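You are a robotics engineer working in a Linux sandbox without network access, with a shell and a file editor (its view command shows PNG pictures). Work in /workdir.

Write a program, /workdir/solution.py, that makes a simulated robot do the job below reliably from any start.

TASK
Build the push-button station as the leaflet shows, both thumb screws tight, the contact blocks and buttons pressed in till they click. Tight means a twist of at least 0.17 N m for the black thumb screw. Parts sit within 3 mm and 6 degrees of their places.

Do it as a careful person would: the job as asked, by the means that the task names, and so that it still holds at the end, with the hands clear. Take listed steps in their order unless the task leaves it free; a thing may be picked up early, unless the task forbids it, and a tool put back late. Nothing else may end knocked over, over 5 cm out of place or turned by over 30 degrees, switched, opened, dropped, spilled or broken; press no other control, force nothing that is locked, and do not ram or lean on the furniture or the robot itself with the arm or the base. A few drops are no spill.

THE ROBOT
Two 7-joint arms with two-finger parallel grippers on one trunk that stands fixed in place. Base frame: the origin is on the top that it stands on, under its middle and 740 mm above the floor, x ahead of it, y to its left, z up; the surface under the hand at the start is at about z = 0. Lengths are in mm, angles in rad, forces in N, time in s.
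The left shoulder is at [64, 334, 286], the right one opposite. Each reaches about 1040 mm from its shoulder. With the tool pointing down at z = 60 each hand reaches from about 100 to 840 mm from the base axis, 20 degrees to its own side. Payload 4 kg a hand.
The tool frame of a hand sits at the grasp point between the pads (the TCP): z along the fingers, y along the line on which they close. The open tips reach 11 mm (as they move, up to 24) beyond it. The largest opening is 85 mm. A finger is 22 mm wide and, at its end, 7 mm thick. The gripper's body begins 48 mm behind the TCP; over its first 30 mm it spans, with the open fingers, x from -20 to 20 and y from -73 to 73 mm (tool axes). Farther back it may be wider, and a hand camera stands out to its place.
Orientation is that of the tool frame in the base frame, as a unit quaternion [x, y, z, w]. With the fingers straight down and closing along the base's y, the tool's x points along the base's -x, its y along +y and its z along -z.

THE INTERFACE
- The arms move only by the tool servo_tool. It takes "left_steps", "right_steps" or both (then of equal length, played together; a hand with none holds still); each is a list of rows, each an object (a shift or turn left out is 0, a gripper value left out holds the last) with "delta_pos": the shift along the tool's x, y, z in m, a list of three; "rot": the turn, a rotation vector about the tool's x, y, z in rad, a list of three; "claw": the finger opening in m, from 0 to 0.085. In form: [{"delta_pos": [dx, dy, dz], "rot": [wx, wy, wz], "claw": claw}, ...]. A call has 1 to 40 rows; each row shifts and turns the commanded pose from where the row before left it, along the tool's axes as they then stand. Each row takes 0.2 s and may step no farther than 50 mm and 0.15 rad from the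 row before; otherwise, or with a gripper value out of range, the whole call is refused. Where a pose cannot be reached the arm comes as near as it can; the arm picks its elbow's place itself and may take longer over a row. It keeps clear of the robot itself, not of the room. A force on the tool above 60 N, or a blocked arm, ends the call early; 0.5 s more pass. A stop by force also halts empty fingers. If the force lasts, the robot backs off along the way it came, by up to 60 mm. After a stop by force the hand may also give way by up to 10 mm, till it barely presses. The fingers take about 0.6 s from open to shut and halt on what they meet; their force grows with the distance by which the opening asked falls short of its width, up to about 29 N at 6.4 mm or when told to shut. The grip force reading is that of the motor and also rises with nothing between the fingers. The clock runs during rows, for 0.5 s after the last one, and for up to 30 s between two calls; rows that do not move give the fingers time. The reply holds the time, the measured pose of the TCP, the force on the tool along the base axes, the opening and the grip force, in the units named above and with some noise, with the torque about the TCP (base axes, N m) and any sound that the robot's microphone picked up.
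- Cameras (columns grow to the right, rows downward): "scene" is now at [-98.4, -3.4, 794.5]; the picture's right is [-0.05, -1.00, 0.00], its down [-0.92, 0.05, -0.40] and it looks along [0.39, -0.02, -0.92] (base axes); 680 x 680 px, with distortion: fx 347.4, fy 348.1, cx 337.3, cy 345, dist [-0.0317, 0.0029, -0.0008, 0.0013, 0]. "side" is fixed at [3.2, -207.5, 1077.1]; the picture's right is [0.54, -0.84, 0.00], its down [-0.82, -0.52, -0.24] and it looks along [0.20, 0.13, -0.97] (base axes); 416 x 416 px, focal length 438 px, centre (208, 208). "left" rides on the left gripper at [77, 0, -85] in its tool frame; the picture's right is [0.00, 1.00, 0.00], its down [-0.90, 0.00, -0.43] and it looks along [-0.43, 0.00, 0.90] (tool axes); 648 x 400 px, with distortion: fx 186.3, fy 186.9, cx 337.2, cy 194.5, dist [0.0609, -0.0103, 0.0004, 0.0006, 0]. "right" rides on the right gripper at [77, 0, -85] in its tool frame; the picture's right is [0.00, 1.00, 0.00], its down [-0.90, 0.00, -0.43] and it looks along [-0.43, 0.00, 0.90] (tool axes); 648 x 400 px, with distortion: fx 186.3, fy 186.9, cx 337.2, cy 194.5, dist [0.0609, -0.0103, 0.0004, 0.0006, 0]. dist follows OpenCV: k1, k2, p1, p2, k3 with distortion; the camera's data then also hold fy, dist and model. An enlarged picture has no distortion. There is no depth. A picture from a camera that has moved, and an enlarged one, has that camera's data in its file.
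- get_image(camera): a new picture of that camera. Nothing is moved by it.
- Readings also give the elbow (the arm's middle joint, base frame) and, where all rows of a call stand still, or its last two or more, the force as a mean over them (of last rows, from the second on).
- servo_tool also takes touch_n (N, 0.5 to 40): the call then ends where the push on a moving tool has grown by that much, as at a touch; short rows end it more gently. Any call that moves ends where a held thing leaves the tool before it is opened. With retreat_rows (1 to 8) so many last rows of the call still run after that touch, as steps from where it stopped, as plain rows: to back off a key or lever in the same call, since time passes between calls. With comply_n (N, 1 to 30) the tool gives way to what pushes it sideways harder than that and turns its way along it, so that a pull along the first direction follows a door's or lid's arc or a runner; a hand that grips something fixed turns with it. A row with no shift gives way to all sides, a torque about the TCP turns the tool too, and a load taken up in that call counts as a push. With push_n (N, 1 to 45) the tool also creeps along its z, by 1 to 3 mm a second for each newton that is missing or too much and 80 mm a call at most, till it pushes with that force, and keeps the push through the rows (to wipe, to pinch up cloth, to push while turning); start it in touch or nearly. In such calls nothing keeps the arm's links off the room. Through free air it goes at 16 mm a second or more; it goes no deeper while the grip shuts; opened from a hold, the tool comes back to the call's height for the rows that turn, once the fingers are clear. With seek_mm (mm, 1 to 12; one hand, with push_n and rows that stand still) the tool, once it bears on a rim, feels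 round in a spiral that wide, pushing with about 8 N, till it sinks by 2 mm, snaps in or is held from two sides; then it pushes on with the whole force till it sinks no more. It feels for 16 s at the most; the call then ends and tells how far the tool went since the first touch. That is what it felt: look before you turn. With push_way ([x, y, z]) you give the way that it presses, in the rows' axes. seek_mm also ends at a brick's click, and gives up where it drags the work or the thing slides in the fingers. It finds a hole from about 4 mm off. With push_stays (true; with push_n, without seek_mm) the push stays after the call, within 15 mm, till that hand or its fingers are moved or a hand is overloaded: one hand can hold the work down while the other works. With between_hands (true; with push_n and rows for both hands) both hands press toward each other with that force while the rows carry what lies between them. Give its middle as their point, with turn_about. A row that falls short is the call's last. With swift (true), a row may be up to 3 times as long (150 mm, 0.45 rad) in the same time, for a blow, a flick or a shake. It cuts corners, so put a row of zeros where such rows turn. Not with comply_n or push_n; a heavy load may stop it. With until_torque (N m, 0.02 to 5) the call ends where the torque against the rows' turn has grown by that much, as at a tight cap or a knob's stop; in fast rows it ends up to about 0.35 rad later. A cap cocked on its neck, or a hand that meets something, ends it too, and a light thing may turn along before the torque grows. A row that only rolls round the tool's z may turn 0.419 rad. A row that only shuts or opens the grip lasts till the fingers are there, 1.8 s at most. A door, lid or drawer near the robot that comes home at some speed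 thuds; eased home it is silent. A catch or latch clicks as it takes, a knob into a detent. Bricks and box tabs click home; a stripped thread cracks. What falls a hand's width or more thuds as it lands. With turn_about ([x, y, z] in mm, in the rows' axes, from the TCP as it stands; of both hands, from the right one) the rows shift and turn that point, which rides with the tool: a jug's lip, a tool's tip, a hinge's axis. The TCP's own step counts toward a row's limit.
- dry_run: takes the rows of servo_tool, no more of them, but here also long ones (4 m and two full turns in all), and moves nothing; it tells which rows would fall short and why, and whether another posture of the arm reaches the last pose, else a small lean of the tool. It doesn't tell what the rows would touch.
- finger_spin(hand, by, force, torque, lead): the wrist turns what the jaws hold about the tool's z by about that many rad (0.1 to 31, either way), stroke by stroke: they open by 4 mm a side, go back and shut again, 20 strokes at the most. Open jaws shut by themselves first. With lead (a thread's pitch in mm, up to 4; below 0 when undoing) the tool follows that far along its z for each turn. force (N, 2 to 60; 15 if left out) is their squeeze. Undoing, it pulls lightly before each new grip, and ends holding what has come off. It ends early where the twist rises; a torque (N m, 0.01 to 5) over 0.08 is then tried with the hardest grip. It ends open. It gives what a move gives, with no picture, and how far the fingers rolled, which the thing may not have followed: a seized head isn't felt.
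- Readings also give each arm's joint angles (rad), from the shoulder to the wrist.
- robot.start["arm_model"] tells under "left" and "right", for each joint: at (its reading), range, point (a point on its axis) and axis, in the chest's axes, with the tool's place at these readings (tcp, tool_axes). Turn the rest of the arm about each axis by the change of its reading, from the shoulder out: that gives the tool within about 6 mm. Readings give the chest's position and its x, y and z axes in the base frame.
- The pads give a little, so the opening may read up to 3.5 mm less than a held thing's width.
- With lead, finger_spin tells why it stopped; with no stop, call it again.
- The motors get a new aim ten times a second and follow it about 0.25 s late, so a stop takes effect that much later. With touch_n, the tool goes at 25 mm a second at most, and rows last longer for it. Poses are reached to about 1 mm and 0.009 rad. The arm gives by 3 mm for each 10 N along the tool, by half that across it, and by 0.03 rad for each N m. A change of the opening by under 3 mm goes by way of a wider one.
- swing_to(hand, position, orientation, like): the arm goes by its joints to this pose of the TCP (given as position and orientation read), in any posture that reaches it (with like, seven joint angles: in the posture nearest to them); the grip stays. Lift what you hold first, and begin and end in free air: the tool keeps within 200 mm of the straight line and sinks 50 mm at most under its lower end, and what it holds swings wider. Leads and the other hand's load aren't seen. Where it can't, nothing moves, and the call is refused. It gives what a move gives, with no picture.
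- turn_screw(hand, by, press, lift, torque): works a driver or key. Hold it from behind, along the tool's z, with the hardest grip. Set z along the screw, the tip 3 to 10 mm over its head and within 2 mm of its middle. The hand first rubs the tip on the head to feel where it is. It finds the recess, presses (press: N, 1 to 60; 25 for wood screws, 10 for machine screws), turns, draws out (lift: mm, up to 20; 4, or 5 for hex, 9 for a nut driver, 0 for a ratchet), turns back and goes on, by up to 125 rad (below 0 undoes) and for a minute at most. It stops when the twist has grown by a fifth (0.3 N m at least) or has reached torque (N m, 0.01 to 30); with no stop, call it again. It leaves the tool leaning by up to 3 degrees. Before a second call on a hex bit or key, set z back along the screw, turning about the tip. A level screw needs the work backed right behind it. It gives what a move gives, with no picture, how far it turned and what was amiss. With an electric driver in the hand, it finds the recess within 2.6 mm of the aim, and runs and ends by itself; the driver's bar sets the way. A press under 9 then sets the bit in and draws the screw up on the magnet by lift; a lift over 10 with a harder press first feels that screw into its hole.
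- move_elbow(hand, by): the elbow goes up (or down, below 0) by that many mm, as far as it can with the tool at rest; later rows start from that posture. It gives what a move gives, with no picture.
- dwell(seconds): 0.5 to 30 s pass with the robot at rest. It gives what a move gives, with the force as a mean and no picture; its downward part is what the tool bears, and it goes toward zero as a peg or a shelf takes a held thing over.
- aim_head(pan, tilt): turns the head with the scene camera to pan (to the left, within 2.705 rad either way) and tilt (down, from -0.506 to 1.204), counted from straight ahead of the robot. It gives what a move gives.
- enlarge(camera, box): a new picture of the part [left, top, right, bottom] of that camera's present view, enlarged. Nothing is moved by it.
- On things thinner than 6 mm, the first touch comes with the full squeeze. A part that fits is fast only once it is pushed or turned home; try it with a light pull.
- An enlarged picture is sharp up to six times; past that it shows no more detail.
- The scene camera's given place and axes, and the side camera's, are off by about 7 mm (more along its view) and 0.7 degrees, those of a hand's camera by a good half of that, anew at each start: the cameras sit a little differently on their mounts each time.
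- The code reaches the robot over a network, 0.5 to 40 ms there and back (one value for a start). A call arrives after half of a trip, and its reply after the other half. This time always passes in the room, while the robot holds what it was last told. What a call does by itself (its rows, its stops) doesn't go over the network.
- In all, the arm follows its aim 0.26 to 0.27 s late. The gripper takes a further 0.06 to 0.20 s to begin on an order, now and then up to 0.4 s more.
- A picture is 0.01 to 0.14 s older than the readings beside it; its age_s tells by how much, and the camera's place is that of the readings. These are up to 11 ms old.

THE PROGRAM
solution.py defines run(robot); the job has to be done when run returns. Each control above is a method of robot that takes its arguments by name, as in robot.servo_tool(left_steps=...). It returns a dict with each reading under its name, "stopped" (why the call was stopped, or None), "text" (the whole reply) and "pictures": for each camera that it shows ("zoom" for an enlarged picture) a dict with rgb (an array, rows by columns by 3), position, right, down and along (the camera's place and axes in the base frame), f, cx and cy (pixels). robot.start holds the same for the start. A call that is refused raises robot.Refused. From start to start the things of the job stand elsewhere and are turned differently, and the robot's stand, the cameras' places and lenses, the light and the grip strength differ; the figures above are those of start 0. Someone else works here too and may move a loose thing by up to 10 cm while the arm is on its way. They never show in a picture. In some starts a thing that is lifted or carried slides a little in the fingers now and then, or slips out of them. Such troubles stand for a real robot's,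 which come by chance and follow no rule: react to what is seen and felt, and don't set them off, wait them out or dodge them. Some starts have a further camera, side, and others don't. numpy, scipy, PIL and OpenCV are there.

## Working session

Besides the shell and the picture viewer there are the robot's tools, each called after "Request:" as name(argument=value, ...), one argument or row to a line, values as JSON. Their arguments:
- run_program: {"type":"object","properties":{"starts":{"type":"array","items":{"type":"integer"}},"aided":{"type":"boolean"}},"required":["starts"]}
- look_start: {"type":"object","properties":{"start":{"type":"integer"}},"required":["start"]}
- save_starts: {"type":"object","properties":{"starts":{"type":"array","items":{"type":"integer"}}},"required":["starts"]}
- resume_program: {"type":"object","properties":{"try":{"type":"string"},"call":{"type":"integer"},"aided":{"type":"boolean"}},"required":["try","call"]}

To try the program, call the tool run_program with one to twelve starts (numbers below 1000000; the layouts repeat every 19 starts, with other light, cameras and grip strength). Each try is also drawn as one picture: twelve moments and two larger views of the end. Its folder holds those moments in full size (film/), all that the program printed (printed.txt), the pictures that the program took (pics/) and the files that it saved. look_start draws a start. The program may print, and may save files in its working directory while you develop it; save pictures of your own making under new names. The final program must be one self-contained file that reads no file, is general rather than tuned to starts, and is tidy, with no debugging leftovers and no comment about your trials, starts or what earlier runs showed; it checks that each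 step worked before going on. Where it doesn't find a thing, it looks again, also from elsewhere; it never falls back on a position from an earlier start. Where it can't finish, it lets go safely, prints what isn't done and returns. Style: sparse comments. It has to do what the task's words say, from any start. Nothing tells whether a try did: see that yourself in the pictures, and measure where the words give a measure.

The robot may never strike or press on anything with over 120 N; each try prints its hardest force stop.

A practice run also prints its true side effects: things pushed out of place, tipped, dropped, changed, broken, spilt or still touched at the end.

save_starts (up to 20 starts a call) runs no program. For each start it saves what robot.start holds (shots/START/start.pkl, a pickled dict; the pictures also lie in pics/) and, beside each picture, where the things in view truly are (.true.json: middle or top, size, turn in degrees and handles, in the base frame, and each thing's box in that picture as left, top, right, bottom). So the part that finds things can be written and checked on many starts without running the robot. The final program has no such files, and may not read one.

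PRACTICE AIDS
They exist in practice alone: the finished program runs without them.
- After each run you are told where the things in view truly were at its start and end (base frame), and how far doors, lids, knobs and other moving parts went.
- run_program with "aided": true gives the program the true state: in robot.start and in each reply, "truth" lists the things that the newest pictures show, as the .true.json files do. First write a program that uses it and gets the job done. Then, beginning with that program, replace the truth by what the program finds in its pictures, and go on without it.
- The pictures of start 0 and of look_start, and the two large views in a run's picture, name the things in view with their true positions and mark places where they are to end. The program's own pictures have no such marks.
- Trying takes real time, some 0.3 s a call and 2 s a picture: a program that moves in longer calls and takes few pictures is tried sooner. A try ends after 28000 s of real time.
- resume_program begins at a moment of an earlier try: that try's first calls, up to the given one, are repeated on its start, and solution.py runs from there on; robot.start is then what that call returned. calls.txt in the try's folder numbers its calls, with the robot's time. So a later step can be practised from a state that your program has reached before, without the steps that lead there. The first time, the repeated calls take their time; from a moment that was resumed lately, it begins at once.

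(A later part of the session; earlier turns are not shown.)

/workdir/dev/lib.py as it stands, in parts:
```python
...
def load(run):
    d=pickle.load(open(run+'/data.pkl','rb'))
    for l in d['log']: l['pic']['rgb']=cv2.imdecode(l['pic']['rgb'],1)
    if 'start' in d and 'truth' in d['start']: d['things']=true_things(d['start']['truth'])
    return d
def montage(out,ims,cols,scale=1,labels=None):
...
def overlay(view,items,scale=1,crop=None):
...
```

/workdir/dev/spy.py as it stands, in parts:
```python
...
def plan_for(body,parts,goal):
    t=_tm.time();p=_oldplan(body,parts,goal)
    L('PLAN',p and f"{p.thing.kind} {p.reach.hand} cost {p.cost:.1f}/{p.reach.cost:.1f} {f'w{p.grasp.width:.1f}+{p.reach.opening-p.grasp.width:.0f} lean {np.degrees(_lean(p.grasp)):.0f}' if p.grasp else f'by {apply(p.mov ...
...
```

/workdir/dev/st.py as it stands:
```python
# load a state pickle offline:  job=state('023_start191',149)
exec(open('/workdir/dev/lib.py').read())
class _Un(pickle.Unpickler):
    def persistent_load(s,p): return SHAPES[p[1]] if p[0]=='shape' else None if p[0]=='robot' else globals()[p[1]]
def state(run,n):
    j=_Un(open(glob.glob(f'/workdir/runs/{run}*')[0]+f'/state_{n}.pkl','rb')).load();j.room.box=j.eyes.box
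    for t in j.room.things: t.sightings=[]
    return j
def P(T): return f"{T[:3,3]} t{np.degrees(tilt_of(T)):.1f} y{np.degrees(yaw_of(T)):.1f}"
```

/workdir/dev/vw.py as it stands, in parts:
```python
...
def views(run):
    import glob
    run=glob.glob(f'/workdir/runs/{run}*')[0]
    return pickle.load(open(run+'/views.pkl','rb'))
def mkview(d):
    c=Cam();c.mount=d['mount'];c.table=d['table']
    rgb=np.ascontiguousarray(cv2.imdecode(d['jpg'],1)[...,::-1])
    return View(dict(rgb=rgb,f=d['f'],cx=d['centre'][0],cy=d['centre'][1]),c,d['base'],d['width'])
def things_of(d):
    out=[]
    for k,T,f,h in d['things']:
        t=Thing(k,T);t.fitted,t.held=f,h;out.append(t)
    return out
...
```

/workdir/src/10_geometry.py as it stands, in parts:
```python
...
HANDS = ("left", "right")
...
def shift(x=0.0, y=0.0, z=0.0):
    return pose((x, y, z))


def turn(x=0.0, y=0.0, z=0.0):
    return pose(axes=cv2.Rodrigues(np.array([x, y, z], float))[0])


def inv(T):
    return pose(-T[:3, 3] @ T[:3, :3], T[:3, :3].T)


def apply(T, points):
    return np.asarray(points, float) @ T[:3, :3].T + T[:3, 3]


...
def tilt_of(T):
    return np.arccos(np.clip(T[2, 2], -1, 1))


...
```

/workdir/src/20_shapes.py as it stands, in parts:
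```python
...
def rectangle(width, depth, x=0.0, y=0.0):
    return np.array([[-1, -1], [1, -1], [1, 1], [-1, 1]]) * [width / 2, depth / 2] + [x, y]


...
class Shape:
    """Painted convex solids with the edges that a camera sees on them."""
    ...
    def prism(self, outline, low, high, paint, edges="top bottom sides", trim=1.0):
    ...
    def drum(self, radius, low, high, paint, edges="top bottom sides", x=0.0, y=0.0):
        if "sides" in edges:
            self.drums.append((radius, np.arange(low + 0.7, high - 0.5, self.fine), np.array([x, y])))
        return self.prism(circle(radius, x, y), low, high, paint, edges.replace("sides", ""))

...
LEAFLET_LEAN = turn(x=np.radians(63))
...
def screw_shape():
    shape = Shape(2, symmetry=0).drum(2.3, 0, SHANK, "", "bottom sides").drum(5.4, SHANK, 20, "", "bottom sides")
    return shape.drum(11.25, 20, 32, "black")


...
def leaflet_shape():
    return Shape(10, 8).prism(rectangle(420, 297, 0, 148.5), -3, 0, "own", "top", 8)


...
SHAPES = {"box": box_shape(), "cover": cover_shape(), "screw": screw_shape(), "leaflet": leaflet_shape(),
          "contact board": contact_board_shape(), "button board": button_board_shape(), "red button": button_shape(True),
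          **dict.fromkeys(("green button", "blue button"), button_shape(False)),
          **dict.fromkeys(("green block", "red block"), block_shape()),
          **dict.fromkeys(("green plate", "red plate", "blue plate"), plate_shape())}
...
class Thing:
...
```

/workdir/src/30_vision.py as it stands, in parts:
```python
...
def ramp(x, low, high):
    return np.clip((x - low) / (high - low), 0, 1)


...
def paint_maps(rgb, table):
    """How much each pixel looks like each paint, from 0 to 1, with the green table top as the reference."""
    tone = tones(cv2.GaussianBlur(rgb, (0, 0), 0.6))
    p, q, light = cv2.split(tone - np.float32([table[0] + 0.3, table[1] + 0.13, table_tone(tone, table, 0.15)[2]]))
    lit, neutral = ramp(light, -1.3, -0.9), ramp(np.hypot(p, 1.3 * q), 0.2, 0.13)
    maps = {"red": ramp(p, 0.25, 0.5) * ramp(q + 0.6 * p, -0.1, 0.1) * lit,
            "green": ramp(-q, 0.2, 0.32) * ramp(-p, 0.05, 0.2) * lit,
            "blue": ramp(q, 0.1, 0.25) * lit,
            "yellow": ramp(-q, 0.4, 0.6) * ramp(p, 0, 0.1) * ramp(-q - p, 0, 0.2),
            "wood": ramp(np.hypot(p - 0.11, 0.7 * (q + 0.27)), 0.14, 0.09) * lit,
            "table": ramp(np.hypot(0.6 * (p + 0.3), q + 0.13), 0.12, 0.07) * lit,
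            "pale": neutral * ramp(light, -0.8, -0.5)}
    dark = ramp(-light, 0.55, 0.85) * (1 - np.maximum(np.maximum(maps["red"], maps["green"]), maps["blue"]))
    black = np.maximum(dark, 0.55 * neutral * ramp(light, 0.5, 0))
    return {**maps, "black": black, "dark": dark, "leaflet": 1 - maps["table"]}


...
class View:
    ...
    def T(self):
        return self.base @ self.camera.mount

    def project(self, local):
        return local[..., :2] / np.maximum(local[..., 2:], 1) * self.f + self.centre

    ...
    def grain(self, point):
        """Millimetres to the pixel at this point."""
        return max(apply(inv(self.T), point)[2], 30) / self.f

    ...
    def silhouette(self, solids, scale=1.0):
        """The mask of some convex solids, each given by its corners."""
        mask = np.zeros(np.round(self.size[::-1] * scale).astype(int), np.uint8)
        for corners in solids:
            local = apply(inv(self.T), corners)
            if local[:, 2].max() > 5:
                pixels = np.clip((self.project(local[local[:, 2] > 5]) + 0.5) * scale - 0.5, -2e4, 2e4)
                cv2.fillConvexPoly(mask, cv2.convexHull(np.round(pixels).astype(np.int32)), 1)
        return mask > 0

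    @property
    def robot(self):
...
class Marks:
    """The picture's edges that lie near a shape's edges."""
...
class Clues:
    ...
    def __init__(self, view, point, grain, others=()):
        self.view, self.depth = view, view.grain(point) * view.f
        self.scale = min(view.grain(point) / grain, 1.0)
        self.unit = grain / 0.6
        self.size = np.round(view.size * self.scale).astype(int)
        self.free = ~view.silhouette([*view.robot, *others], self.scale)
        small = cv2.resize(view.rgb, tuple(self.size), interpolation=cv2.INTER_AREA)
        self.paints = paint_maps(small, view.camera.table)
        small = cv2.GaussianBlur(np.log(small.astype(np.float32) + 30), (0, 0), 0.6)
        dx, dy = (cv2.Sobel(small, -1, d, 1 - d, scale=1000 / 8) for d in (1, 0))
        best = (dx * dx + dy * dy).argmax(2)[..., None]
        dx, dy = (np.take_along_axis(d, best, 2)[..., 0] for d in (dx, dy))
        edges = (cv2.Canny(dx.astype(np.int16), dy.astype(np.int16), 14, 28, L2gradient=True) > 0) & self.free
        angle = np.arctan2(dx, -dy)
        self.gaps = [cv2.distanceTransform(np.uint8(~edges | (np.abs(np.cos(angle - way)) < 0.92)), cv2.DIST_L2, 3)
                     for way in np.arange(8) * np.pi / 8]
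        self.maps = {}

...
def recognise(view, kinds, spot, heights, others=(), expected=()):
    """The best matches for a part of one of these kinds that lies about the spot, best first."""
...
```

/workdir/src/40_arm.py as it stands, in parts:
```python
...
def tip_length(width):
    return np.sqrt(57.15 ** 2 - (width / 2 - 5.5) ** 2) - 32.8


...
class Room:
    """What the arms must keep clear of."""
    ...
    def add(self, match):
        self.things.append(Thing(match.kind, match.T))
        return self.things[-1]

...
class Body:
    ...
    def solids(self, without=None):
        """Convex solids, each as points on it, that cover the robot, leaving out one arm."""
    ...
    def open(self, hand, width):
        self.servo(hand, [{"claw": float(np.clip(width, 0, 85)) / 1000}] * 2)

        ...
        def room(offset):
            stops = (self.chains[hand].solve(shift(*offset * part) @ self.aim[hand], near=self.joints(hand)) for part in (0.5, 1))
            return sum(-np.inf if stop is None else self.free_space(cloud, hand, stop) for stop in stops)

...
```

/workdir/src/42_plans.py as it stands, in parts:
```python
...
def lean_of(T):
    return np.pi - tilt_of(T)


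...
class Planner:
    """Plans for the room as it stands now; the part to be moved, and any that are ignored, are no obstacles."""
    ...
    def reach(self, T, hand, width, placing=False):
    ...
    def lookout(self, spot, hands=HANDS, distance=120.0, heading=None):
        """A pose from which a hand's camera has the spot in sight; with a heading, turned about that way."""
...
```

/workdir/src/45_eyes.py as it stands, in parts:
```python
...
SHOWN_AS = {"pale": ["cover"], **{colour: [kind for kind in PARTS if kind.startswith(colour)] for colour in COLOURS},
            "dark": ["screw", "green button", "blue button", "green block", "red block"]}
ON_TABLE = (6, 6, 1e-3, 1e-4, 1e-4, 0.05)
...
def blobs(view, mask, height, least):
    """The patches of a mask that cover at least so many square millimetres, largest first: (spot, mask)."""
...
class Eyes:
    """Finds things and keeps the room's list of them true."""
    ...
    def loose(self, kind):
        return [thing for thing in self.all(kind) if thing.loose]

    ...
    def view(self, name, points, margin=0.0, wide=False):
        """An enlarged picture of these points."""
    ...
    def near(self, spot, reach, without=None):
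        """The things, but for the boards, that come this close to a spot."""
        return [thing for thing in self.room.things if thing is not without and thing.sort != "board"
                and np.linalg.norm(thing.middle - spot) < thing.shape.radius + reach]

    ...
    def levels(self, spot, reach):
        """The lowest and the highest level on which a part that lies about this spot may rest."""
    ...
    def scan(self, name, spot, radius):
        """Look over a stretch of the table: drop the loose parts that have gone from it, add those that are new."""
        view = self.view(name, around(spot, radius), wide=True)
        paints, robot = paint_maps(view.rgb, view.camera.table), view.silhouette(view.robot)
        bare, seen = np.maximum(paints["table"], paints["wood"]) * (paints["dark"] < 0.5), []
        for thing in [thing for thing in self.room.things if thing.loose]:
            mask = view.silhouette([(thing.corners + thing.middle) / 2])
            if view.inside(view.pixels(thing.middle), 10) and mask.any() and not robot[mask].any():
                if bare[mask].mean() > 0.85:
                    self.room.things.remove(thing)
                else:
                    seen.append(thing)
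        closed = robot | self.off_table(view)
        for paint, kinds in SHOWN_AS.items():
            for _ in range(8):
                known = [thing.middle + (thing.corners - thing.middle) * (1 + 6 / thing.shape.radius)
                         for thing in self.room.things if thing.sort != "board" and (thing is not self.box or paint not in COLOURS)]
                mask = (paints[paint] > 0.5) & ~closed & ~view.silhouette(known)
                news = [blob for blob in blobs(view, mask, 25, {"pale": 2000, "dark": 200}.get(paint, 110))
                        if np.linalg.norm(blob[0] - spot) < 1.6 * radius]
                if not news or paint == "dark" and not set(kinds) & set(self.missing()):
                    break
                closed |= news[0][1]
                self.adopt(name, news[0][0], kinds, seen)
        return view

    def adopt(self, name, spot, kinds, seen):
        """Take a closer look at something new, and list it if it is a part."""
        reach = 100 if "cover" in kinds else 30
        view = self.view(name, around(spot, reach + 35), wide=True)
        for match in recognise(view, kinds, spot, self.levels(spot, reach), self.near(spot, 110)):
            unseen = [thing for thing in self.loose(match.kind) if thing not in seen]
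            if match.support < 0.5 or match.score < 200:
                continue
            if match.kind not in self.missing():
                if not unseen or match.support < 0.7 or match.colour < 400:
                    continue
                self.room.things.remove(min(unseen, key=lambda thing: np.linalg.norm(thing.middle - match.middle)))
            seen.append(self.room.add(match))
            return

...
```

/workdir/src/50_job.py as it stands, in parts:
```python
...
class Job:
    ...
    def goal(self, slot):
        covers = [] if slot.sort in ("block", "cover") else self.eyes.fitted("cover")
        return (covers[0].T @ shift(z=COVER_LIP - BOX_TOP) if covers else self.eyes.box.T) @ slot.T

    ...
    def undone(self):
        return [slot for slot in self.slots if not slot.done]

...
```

View /workdir/dev/out.png

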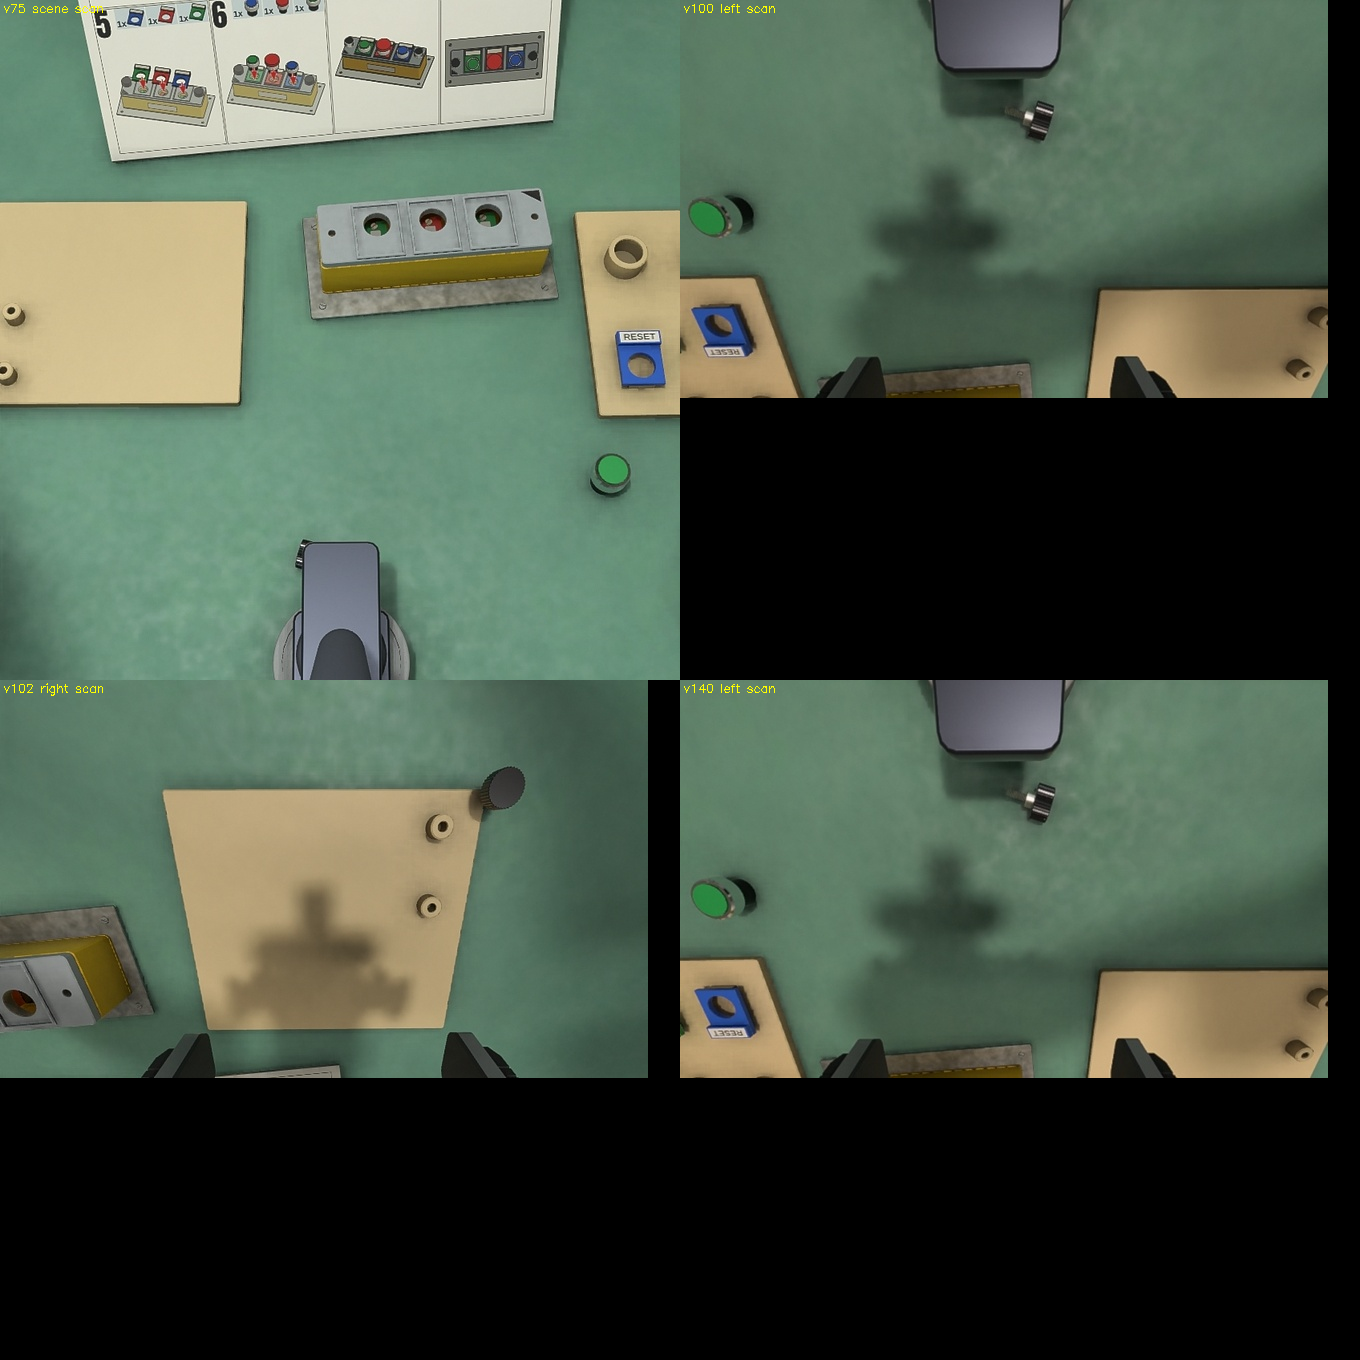

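```bash
cd /workdir; cat > dev/t21.py <<'E'
import sys
src=open('/workdir/dev/vw.py').read().split("if __name__")[0];exec(src)
exec(open('/workdir/dev/st.py').read().split('\n',2)[2])
ims=[]
for run,sn,ns in (('032_start304',213,(100,140)),('031_start192',836,(390,433))):
    job=state(run,sn);D=views(run)
    for n in ns:
        d=D['views'][n];v=mkview(d);b=job.body
        for h in HANDS: b.reply[h+'_joint angles']=d['joints'][h];b.reply[h+'_width']=d['widths'][h]
        v.blind=b.solids(d['name'])
        paints=paint_maps(v.rgb,v.camera.table);robot=v.silhouette(v.robot)
        print(run,n,[(s,m.sum()*v.grain(s)**2) for s,m in blobs(v,(paints['dark']>.5)&~robot,25,10)])
        im=v.rgb.copy();im[robot]=im[robot]//2+[100,0,0];im[paints['dark']>.5]=[255,255,0];ims+=[v.rgb,im]
montage('/workdir/dev/out.png',ims,2)
E
python3 dev/t21.py
```

```text
032_start304 100 [(array([209.67, 201.8 ,  25.  ]), np.float64(427.7314568811826)), (array([ 146.32, -194.17,   25.  ]), np.float64(224.60713430575237)), (array([166.37, -19.77,  25.  ]), np.float64(171.77158250698884)), (array([87.23, 26.91, 25.  ]), np.float64(94.60038784749842)), (array([321.03, -86.38,  25.  ]), np.float64(81.90692489605637)), (array([95.86, 22.47, 25.  ]), np.float64(75.74304308112085))]
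032_start304 140 [(array([209.32, 217.71,  25.  ]), np.float64(344.3185694679307)), (array([ 147.09, -193.78,   25.  ]), np.float64(227.2871844661928)), (array([165.34, -18.51,  25.  ]), np.float64(145.93151480217847)), (array([322.19, -85.33,  25.  ]), np.float64(127.44630504430182)), (array([87.48, 26.99, 25.  ]), np.float64(98.00348338539412)), (array([289.67, -42.26,  25.  ]), np.float64(91.18293416046069))]
031_start192 390 [(array([195.39, -58.28,  25.  ]), np.float64(965.9148154715574)), (array([185.46,  18.42,  25.  ]), np.float64(701.2466153250899)), (array([245.81, 153.86,  25.  ]), np.float64(511.71405308652453)), (array([219.94,  -6.75,  25.  ]), np.float64(408.35822889364863)), (array([270.73, -29.31,  25.  ]), np.float64(345.0178585009163)), (array([317.49, -52.51,  25.  ]), np.float64(292.72687475983105))]
031_start192 433 [(array([197.93, -59.31,  25.  ]), np.float64(1033.9159496602222)), (array([185.86,  18.35,  25.  ]), np.float64(697.2267783444909)), (array([246.78, 153.68,  25.  ]), np.float64(519.7237979820256)), (array([220.1 ,  -6.69,  25.  ]), np.float64(405.5210727499191)), (array([271.37, -29.66,  25.  ]), np.float64(338.8017709367832)), (array([317.41, -52.67,  25.  ]), np.float64(274.98554935191544))]
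```

View /workdir/dev/out.png

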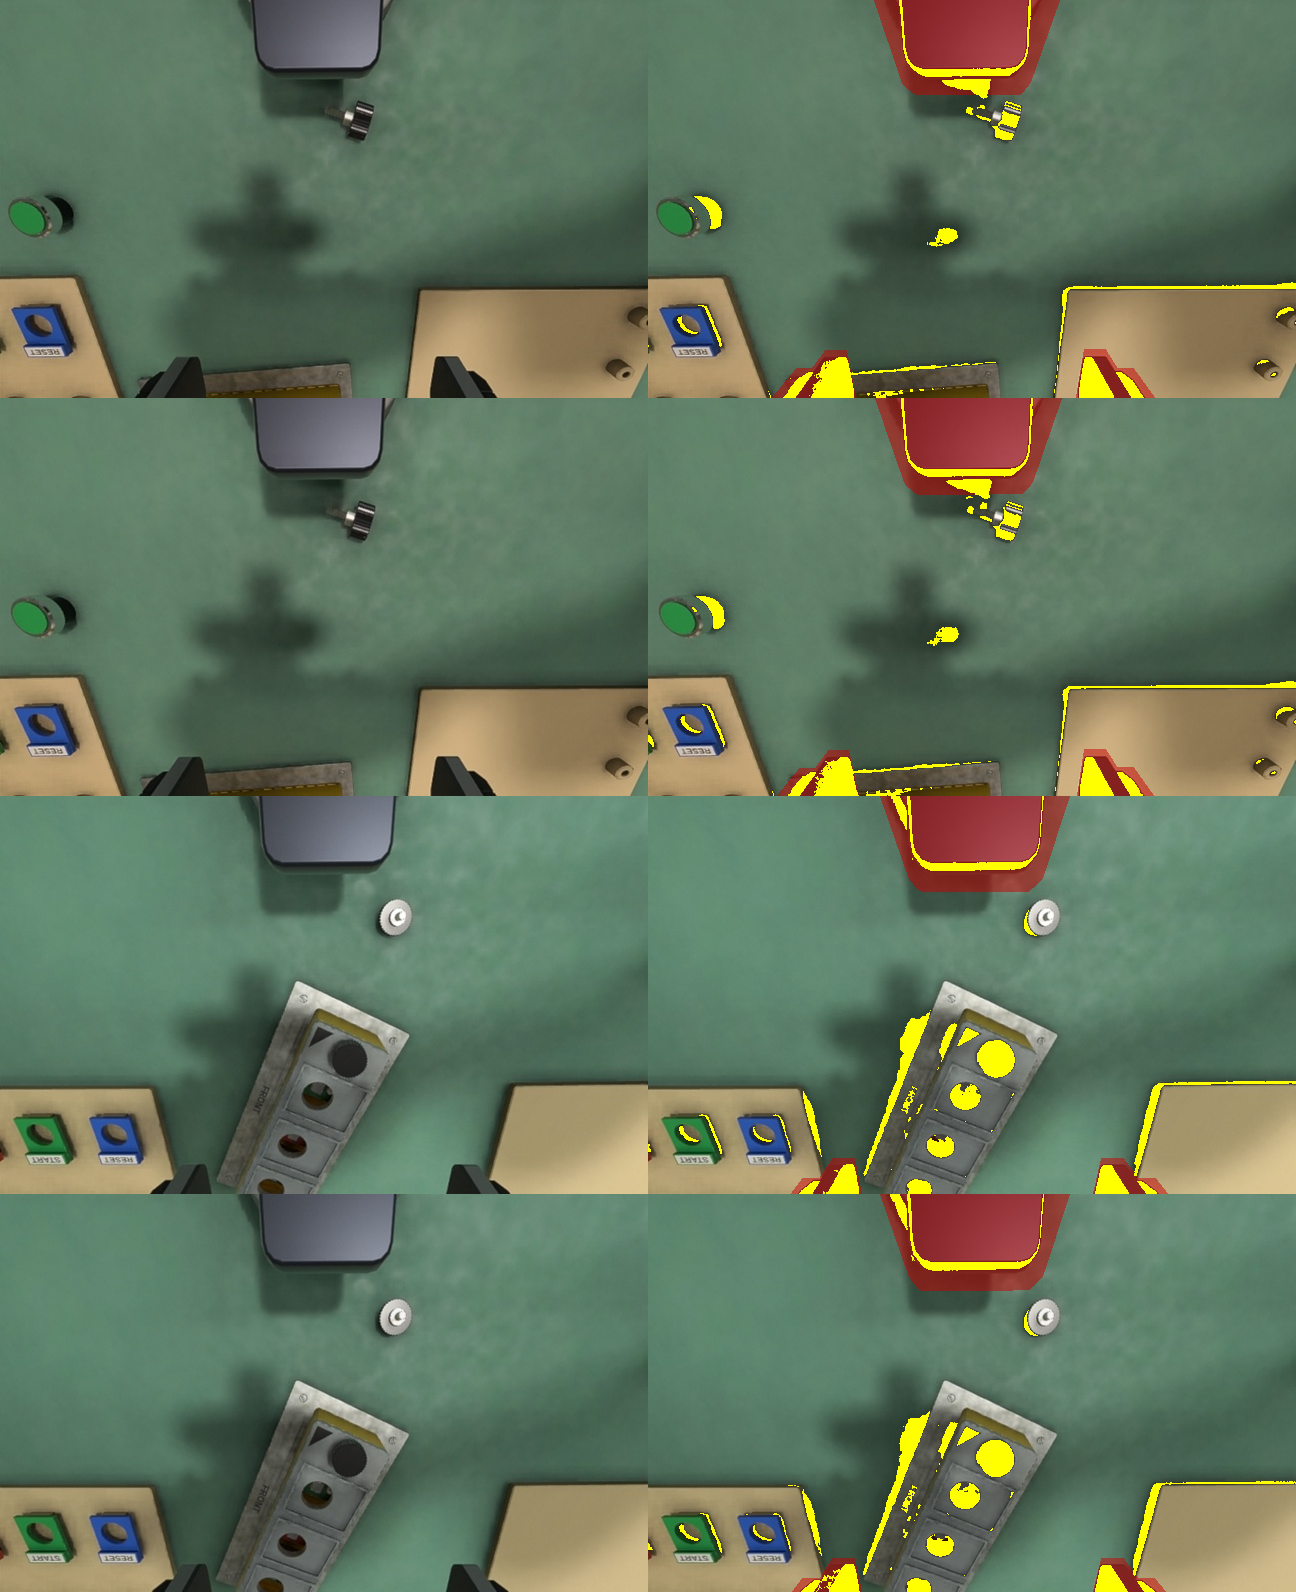

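```bash
cd /workdir; python3 - <<'E'
import json,glob
for f in sorted(glob.glob('shots/*/pics/000_scene.true.json'))[:6]:
    d=json.load(open(f))
    d=d if isinstance(d,list) else d.get('things',d)
    for t in d:
        if 'leaflet' in str(t): print(f,t)
E
for s in 300 301 302 303 304 305 306 307; do grep furnish runs/032_start$s/log.txt | tail -1 | grep -o "leaflet[^']*"; done; cat dev/t12.py; cat dev/t10.py | head -30
```

```text
shots/0/pics/000_scene.true.json {'name': 'button station leaflet', 'centre': [584.0, 15.0, 133.0], 'size': [420.0, 193.0, 265.0], 'yaw': -84.0, 'tilt': 0, 'foot_top_z': [0.0, 265.0], 'box': [211, 132, 396, 278]}
shots/1/pics/000_scene.true.json {'name': 'button station leaflet', 'centre': [577.0, -52.0, 133.0], 'size': [420.0, 193.0, 265.0], 'yaw': -85.0, 'tilt': 0, 'foot_top_z': [0.0, 265.0], 'box': [245, 192, 408, 315]}
shots/10/pics/000_scene.true.json {'name': 'button station leaflet', 'centre': [604.0, -79.0, 133.0], 'size': [420.0, 193.0, 265.0], 'yaw': -89.0, 'tilt': 0, 'foot_top_z': [0.0, 265.0], 'box': [256, 134, 411, 261]}
shots/100/pics/000_scene.true.json {'name': 'button station leaflet', 'centre': [588.0, 68.0, 133.0], 'size': [420.0, 193.0, 265.0], 'yaw': -89.0, 'tilt': 0, 'foot_top_z': [0.0, 265.0], 'box': [273, 202, 419, 305]}
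shots/1003/pics/000_scene.true.json {'name': 'button station leaflet', 'centre': [569.0, 73.0, 133.0], 'size': [420.0, 193.0, 265.0], 'yaw': -92.0, 'tilt': 0, 'foot_top_z': [0.0, 265.0], 'box': [272, 151, 431, 270]}
shots/1004/pics/000_scene.true.json {'name': 'button station leaflet', 'centre': [560.0, 131.0, 133.0], 'size': [420.0, 193.0, 265.0], 'yaw': -90.0, 'tilt': 0, 'foot_top_z': [0.0, 265.0], 'box': [270, 153, 436, 302]}
leaflet [478.5  77.1   0. ] t63.0 y-92.2
leaflet [469.1 132.1   0. ] t63.0 y-89.9
leaflet [467.4 -85.3   0. ] t63.0 y-92.5
leaflet [524.   17.3   0. ] t63.0 y-92.2
leaflet [494.9   6.8   0. ] t63.0 y-83.9
leaflet [487.5 -58.8   0. ] t63.0 y-85.6
leaflet [ 515.8 -122.1    0. ] t63.0 y-86.6
leaflet [467.7 -39.2   0. ] t63.0 y-93.1
# regression: replay refresh / adopt views of finished runs and list where the result differs from the logged one
exec(open('/workdir/dev/t10.py').read().split("def replay")[0])
import re
n=bad=0;t0=time.time()
for run in sys.argv[1:]:
    D=views(run);log=open(glob.glob(f'/workdir/runs/{run}*')[0]+'/log.txt').read()
    for i,d in enumerate(D['views']):
        if d['by'] not in('refresh','adopt') or 'show' not in d: continue
        line=re.search(rf'(refresh|adopt \w+) v{i} .*',log).group(0)
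        v=mkview(d);ths=things_of(d);kind,T=d['show'][0];mid=apply(T,SHAPES[kind].middle)
        e=Eyes.__new__(Eyes);e.room=Room.__new__(Room);e.room.things=ths;e.box=ths[0];e.view=lambda *a,**k:v
        if d['by']=='refresh':
            me=min((t for t in ths if t.kind==kind),key=lambda t:np.linalg.norm(t.middle-mid))
            r=e.refresh('left',me);new=me;ok=' True ' in line
        else:
            seen=[t for t in ths if t.loose];k=len(seen);kinds=SHOWN_AS['pale' if kind=='cover' else 'dark' if kind=='screw' else kind.split()[0]]
            e.adopt(d['name'],d['args'][0][0].mean(0),kinds,seen);r=len(seen)>k;new=seen[-1] if r else None;ok='TAKEN' in line
        n+=1
        if r!=ok or r and (new.kind!=kind or np.linalg.norm(new.middle-mid)>2 or abs(tilt_of(new.T)-tilt_of(T))>.1):
            bad+=1;print(run,line[:90],'=>',r,new and (new.kind,new.middle,round(np.degrees(tilt_of(new.T)))))
print(n,bad,time.time()-t0)
# replay the refresh views of a run for one kind:  t10.py run kind v1 v2 ...
import sys
exec(open('/workdir/dev/vw.py').read().split("if __name__")[0])
def replay(run,kind,ns,show=False,single=False):
    D=views(run);thing=None;ims=[];out=[]
    for n in ns:
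        d=D['views'][n];v=mkview(d);ths=things_of(d);T=d['show'][0][1]
        me=min((t for t in ths if t.kind==kind),key=lambda t:np.linalg.norm(t.middle-apply(T,SHAPES[kind].middle)))
        if thing is None or single: thing=me
        e=Eyes.__new__(Eyes);e.room=Room.__new__(Room);e.room.things=[thing if t is me else t for t in ths];e.box=ths[0];e.view=lambda *a,**k:v
        r=e.refresh('left',thing);s=refine([v],thing.shape,thing.T,[1e-3]*6,e.hiders(thing))[1][0]
        B=inv(e.box.T);out.append(f"{n}:{'' if r else 'X'}{np.round(apply(B,thing.middle)).astype(int)}t{np.degrees(tilt_of(thing.T)):.0f} s{s:.2f} n{len(thing.sightings)}")
        if show: ims.append(overlay(v,[(thing.shape,thing.T,e.hiders(thing))]))
    print(run,*out,sep=' | ')
    if show: montage('/workdir/dev/out.png',ims,3,0.6,ns)
SETS=[('026_start207','green block',[48,53]),('026_start207','green block',[86,88]),('026_start207','green block',[152,154,157,159,162]),
('026_start196','green block',[57,59,61,63,65,67]),('026_start196','green block',[52,54]),('026_start196','red block',[106,108,110,115,117,119]),
('026_start202','green block',[46,48,50,52]),('026_start202','red block',[81,83,88]),('026_start202','red block',[95,97]),('026_start202','red block',[102,104,106,108,112]),('026_start202','red block',[104,106])]
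if __name__=='__main__':
    if len(sys.argv)>3: replay(sys.argv[1],sys.argv[2],list(map(int,sys.argv[3:])),True)
    else:
        for s in SETS: replay(*s,single=len(sys.argv)>1)
```

```bash
cd /workdir; rm -rf src_bak4; cp -r src src_bak4; python3 - <<'E'
import re
def sub(f,a,b):
    s=open(f).read(); assert s.count(a)==1,(f,a,s.count(a)); open(f,'w').write(s.replace(a,b))
f='src/20_shapes.py'
sub(f,'''    return Shape(10, 8).prism(rectangle(420, 297, 0, 148.5), -3, 0, "own", "top", 8)
''','''    """The card, and in steps the wedge of its stand."""
    shape = Shape(10, 8).prism(rectangle(420, 297, 0, 148.5), -3, 0, "own", "top", 8)
    for part in np.arange(8) / 8:
        shape.prism(rectangle(420, 275 - 297 * part, 0, 148.5 - 60 * part), -21 * (8 * part + 1) - 3, -168 * part - 3, "", "")
    return shape
''')
sub(f,'''return shape.drum(11.25, 20, 32, "black")''','''return shape.drum(11.25, 20, 32, "own")''')
f='src/30_vision.py'
sub(f,'''"dark": dark, "leaflet"''','''"dark": dark, "plain": np.maximum(dark, maps["pale"]), "leaflet"''')
sub(f,'''            local = apply(inv(self.T), corners)
            if local[:, 2].max() > 5:
                pixels = np.clip((self.project(local[local[:, 2] > 5]) + 0.5) * scale - 0.5, -2e4, 2e4)
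''','''            local = apply(inv(self.T), corners)
            ahead = local[:, 2] > 20
            if ahead.any():
                a, b = (part[::1 + len(part) // 40] for part in (local[ahead, None], local[~ahead]))
                cuts = a + (b - a) * (a[..., 2:] - 20) / (a - b)[..., 2:]
                pixels = np.clip((self.project(np.r_[local[ahead], cuts.reshape(-1, 3)]) + 0.5) * scale - 0.5, -3e4, 3e4)
''')
sub(f,'''        self.paints = paint_maps(small, view.camera.table)
''','''        paints = self.paints = paint_maps(small, view.camera.table)
        # A screw's glossy head can glare: it is then a pale patch with bare ground round it.
        ground = cv2.blur(np.maximum(paints["table"], paints["wood"]), (75, 75))
        paints["screw"] = np.maximum(paints["black"], 0.9 * paints["pale"] * ramp(ground, 0.45, 0.65))
''')
f='src/45_eyes.py'
sub(f,'''            "dark": ["screw",''','''            "plain": ["screw",''')
sub(f,'''                known = [thing.middle + (thing.corners - thing.middle) * (1 + 6 / thing.shape.radius)
''','''                known = [thing.middle + (thing.corners - thing.middle) * (1.06 + 5 / thing.shape.radius)
''')
sub(f,'''{"pale": 2000, "dark": 200}''','''{"pale": 2000, "plain": 200}''')
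sub(f,'''paint == "dark" and''','''paint == "plain" and''')
sub(f,'''        for match in recognise(view, kinds, spot, self.levels(spot, reach), self.near(spot, 110)):
            unseen = [thing for thing in self.loose(match.kind) if thing not in seen]
            if match.support < 0.5 or match.score < 200:
                continue
''','''        others = self.near(spot, 110)
        for match in recognise(view, kinds, spot, self.levels(spot, reach), others):
            unseen = [thing for thing in self.loose(match.kind) if thing not in seen and np.linalg.norm(thing.middle - match.middle) < 170]
            if match.support < 0.5 or match.score < 200 or Marks(view, match.shape, match.T, 1, others).share < 0.25:
                continue
''')
f='src/40_arm.py'
sub(f,'''(width / 2 - 5.5) ** 2)''','''(min(width, 90) / 2 - 5.5) ** 2)''')
E
cat > dev/t21.py <<'E'
import sys
src=open('/workdir/dev/vw.py').read().split("if __name__")[0];exec(src)
exec(open('/workdir/dev/st.py').read().split('\n',2)[2])
ims=[];S=SHAPES['leaflet'];print(len(S.hull),np.ptp(apply(LEAFLET_LEAN,S.hull),axis=0),apply(LEAFLET_LEAN,S.hull).min(0),S.radius,S.middle)
for run,sn,ns in (('032_start304',213,(100,140)),('031_start192',836,(390,)),('032_start300',108,(51,)),('032_start301',263,(38,75))):
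    job=state(run,sn);D=views(run)
    for n in ns:
        d=D['views'][n];v=mkview(d);b=job.body;e=job.eyes
        for h in HANDS: b.reply[h+'_joint angles']=d['joints'][h];b.reply[h+'_width']=d['widths'][h]
        v.blind=b.solids(d['name']);b.room.things=things_of(d);e.box=b.room.box=b.room.things[0]
        e.view=lambda *a,**k:v;old=list(b.room.things);spot=d['args'][0][0].mean(0)
        ad=Eyes.adopt
        def adopt(name,spot,kinds,seen): print('  adopt',spot,kinds[0]);ad(e,name,spot,kinds,seen)
        e.adopt=adopt
        oadd=b.room.add;b.room.add=lambda m:(print('   ADD',m.kind,m.middle,round(np.degrees(tilt_of(m.T))),m.support,m.colour,m.score),Room.add(b.room,m))[1]
        print(run,n);e.scan(d['name'],spot,170)
        lf=[t for t in old if t.kind=='leaflet'][0]
        im=overlay(v,[(t.shape,t.T) for t in b.room.things if t not in old]);m=v.silhouette([lf.middle+(lf.corners-lf.middle)*(1.06+5/S.radius)]);im[m]=im[m]//2+[100,0,0];ims+=[im]
montage('/workdir/dev/out.png',ims,2)
E
python3 dev/t21.py
```

```text
6667 [420.   199.38 265.99] [-210.      0.     -1.36] 271.0396649938898 [  0.  148.5 -85.5]
032_start304 100
  adopt [209.67 201.8   25.  ] screw
  adopt [87.92 24.04 25.  ] screw
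   ADD screw [84.44 18.04 12.23] 85 0.68195647 211.75204 341.85355
032_start304 140
  adopt [88.27 23.66 25.  ] screw
   ADD screw [84.95 18.1  12.12] 84 0.65172964 223.49342 346.22995
031_start192 390
  adopt [245.81 153.86  25.  ] screw
  adopt [87.32 46.29 25.  ] screw
   ADD screw [86.06 50.28 12.6 ] 180 0.7987013 212.56519 561.7516967773437
032_start300 51
032_start301 38
032_start301 75
```

View /workdir/dev/out.png

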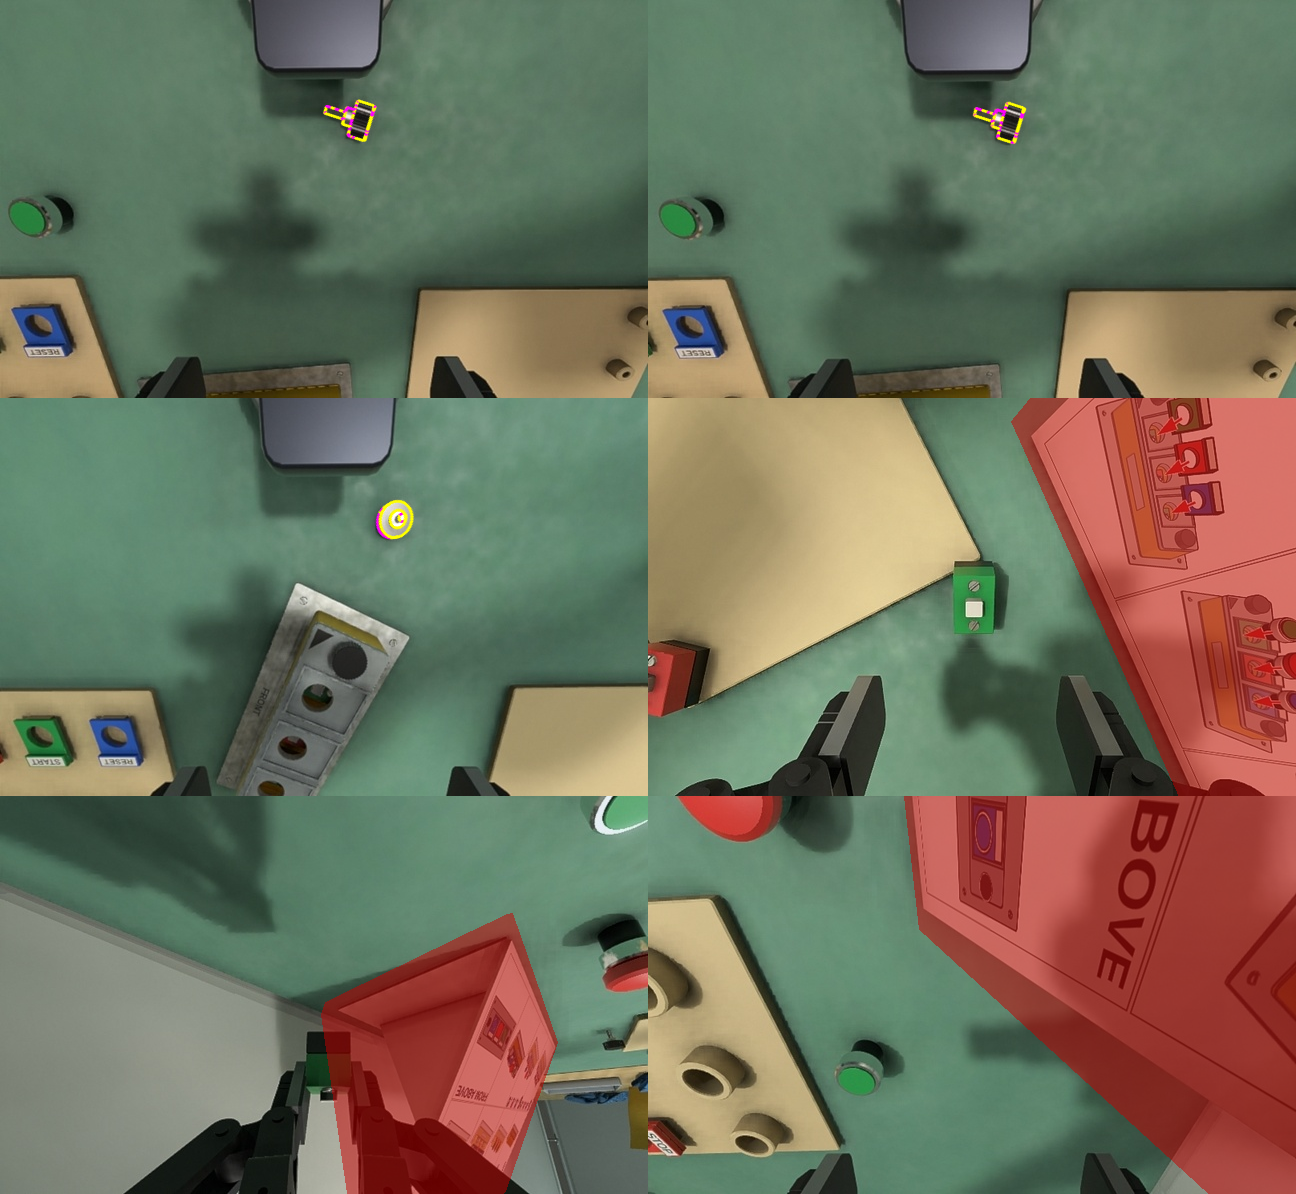

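```bash
cd /workdir; cat > dev/t22.py <<'E'
exec(open('/workdir/dev/st.py').read())
job=state('032_start304',437);b=job.body
slot=job.undone()[0];print(slot.name)
b.room.things=[t for t in b.room.things if not(t.sort=='screw' and t.loose)]
for x,y in ((85,18),(87,50),(72,0),(60,50),(20,75),(-20,-80),(130,334),(64,270),(64,400),(0,334),(30,200),(100,-600)):
  for name,R in (('head',turn(x=np.pi)),('side0',turn(x=1.5)),('side90',turn(z=np.pi/2)@turn(x=1.5)),('side180',turn(z=np.pi)@turn(x=1.5)),('side270',turn(z=-np.pi/2)@turn(x=1.5))):
    S=SHAPES['screw'];T=shift(x,y)@R@shift(*-S.middle);T[2,3]-=apply(T,S.corners)[:,2].min()
    th=Thing('screw',T);b.room.things.append(th);t0=time.time()
    p=plan_for(b,[th],job.goal(slot));b.room.things.remove(th)
    print((x,y),name,p and (p.purpose,p.reach.hand,round(p.cost,1),round(np.degrees(lean_of(p.reach.T))),type(p.grasp).__name__),f'{time.time()-t0:.1f}', bool(Planner(b).lookout(th.middle,HANDS,100,0.0)))
E
python3 dev/t22.py
```

```text
right screw
(85, 18) head None 6.2 True
(85, 18) side0 None 3.2 True
(85, 18) side90 ('fit', 'right', np.float64(5.2), 26, 'Grasp') 2.1 True
(85, 18) side180 None 2.2 True
(85, 18) side270 None 2.3 True
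(87, 50) head ('pass', 'right', np.float64(7.3), 15, 'Grasp') 13.3 True
(87, 50) side0 ('aside', 'right', np.float64(3.6), 0, 'RoughGrasp') 2.5 True
(87, 50) side90 ('fit', 'right', np.float64(5.1), 26, 'Grasp') 3.1 True
(87, 50) side180 ('aside', 'right', np.float64(8.7), 11, 'Grasp') 1.1 True
(87, 50) side270 ('aside', 'right', np.float64(4.2), 0, 'RoughGrasp') 3.0 True
(72, 0) head None 3.4 True
(72, 0) side0 None 1.9 True
(72, 0) side90 None 2.3 True
(72, 0) side180 None 1.9 True
(72, 0) side270 None 2.0 True
(60, 50) head ('pass', 'right', np.float64(7.9), 15, 'Grasp') 4.5 True
(60, 50) side0 ('aside', 'right', np.float64(5.9), 0, 'RoughGrasp') 0.9 True
(60, 50) side90 None 2.4 True
(60, 50) side180 ('aside', 'right', np.float64(9.6), 18, 'Grasp') 0.6 True
(60, 50) side270 None 2.1 True
(20, 75) head ('pass', 'right', np.float64(7.3), 15, 'Grasp') 5.7 True
(20, 75) side0 None 2.2 True
(20, 75) side90 None 2.5 True
(20, 75) side180 ('aside', 'right', np.float64(7.7), 11, 'Grasp') 0.4 True
(20, 75) side270 None 2.9 True
(-20, -80) head ('pass', 'left', np.float64(7.3), 15, 'Grasp') 3.7 True
(-20, -80) side0 ('aside', 'left', np.float64(8.3), 11, 'Grasp') 0.4 True
(-20, -80) side90 None 2.5 True
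(-20, -80) side180 ('aside', 'left', np.float64(10.1), 19, 'Grasp') 0.5 True
(-20, -80) side270 ('aside', 'left', np.float64(11.4), 16, 'Grasp') 0.6 True
(130, 334) head ('pass', 'right', np.float64(9.1), 30, 'Grasp') 2.5 True
(130, 334) side0 None 2.3 True
(130, 334) side90 ('fit', 'right', np.float64(5.4), 26, 'Grasp') 1.8 True
(130, 334) side180 None 2.9 True
(130, 334) side270 ('aside', 'left', np.float64(14.5), 49, 'Grasp') 1.2 True
(64, 270) head ('pass', 'left', np.float64(10.2), 45, 'Grasp') 5.2 True
(64, 270) side0 ('fit', 'left', np.float64(6.3), 41, 'Grasp') 1.9 True
(64, 270) side90 None 2.2 True
(64, 270) side180 None 2.0 True
(64, 270) side270 None 2.8 True
(64, 400) head ('pass', 'left', np.float64(9.4), 45, 'Grasp') 7.8 True
(64, 400) side0 ('aside', 'left', np.float64(14.5), 49, 'Grasp') 1.6 True
(64, 400) side90 None 3.3 True
(64, 400) side180 ('fit', 'left', np.float64(6.0), 41, 'Grasp') 1.4 True
(64, 400) side270 None 3.0 True
(0, 334) head ('pass', 'left', np.float64(10.9), 45, 'Grasp') 2.7 True
(0, 334) side0 None 2.5 True
(0, 334) side90 None 3.3 True
(0, 334) side180 None 2.1 True
(0, 334) side270 ('fit', 'left', np.float64(6.8), 41, 'Grasp') 1.3 True
(30, 200) head ('pass', 'right', np.float64(6.2), 0, 'Grasp') 12.4 True
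(30, 200) side0 ('aside', 'right', np.float64(8.6), 11, 'Grasp') 0.5 True
(30, 200) side90 ('fit', 'right', np.float64(5.6), 26, 'Grasp') 2.0 True
(30, 200) side180 ('aside', 'right', np.float64(8.9), 4, 'Grasp') 0.6 True
(30, 200) side270 ('fit', 'right', np.float64(5.4), 26, 'Grasp') 0.7 True
(100, -600) head ('pass', 'right', np.float64(6.5), 0, 'Grasp') 21.6 True
(100, -600) side0 ('aside', 'right', np.float64(8.7), 4, 'Grasp') 0.8 True
(100, -600) side90 ('fit', 'right', np.float64(5.4), 26, 'Grasp') 1.4 True
(100, -600) side180 ('aside', 'right', np.float64(8.8), 4, 'Grasp') 0.6 True
(100, -600) side270 ('fit', 'right', np.float64(5.5), 26, 'Grasp') 1.4 True
```

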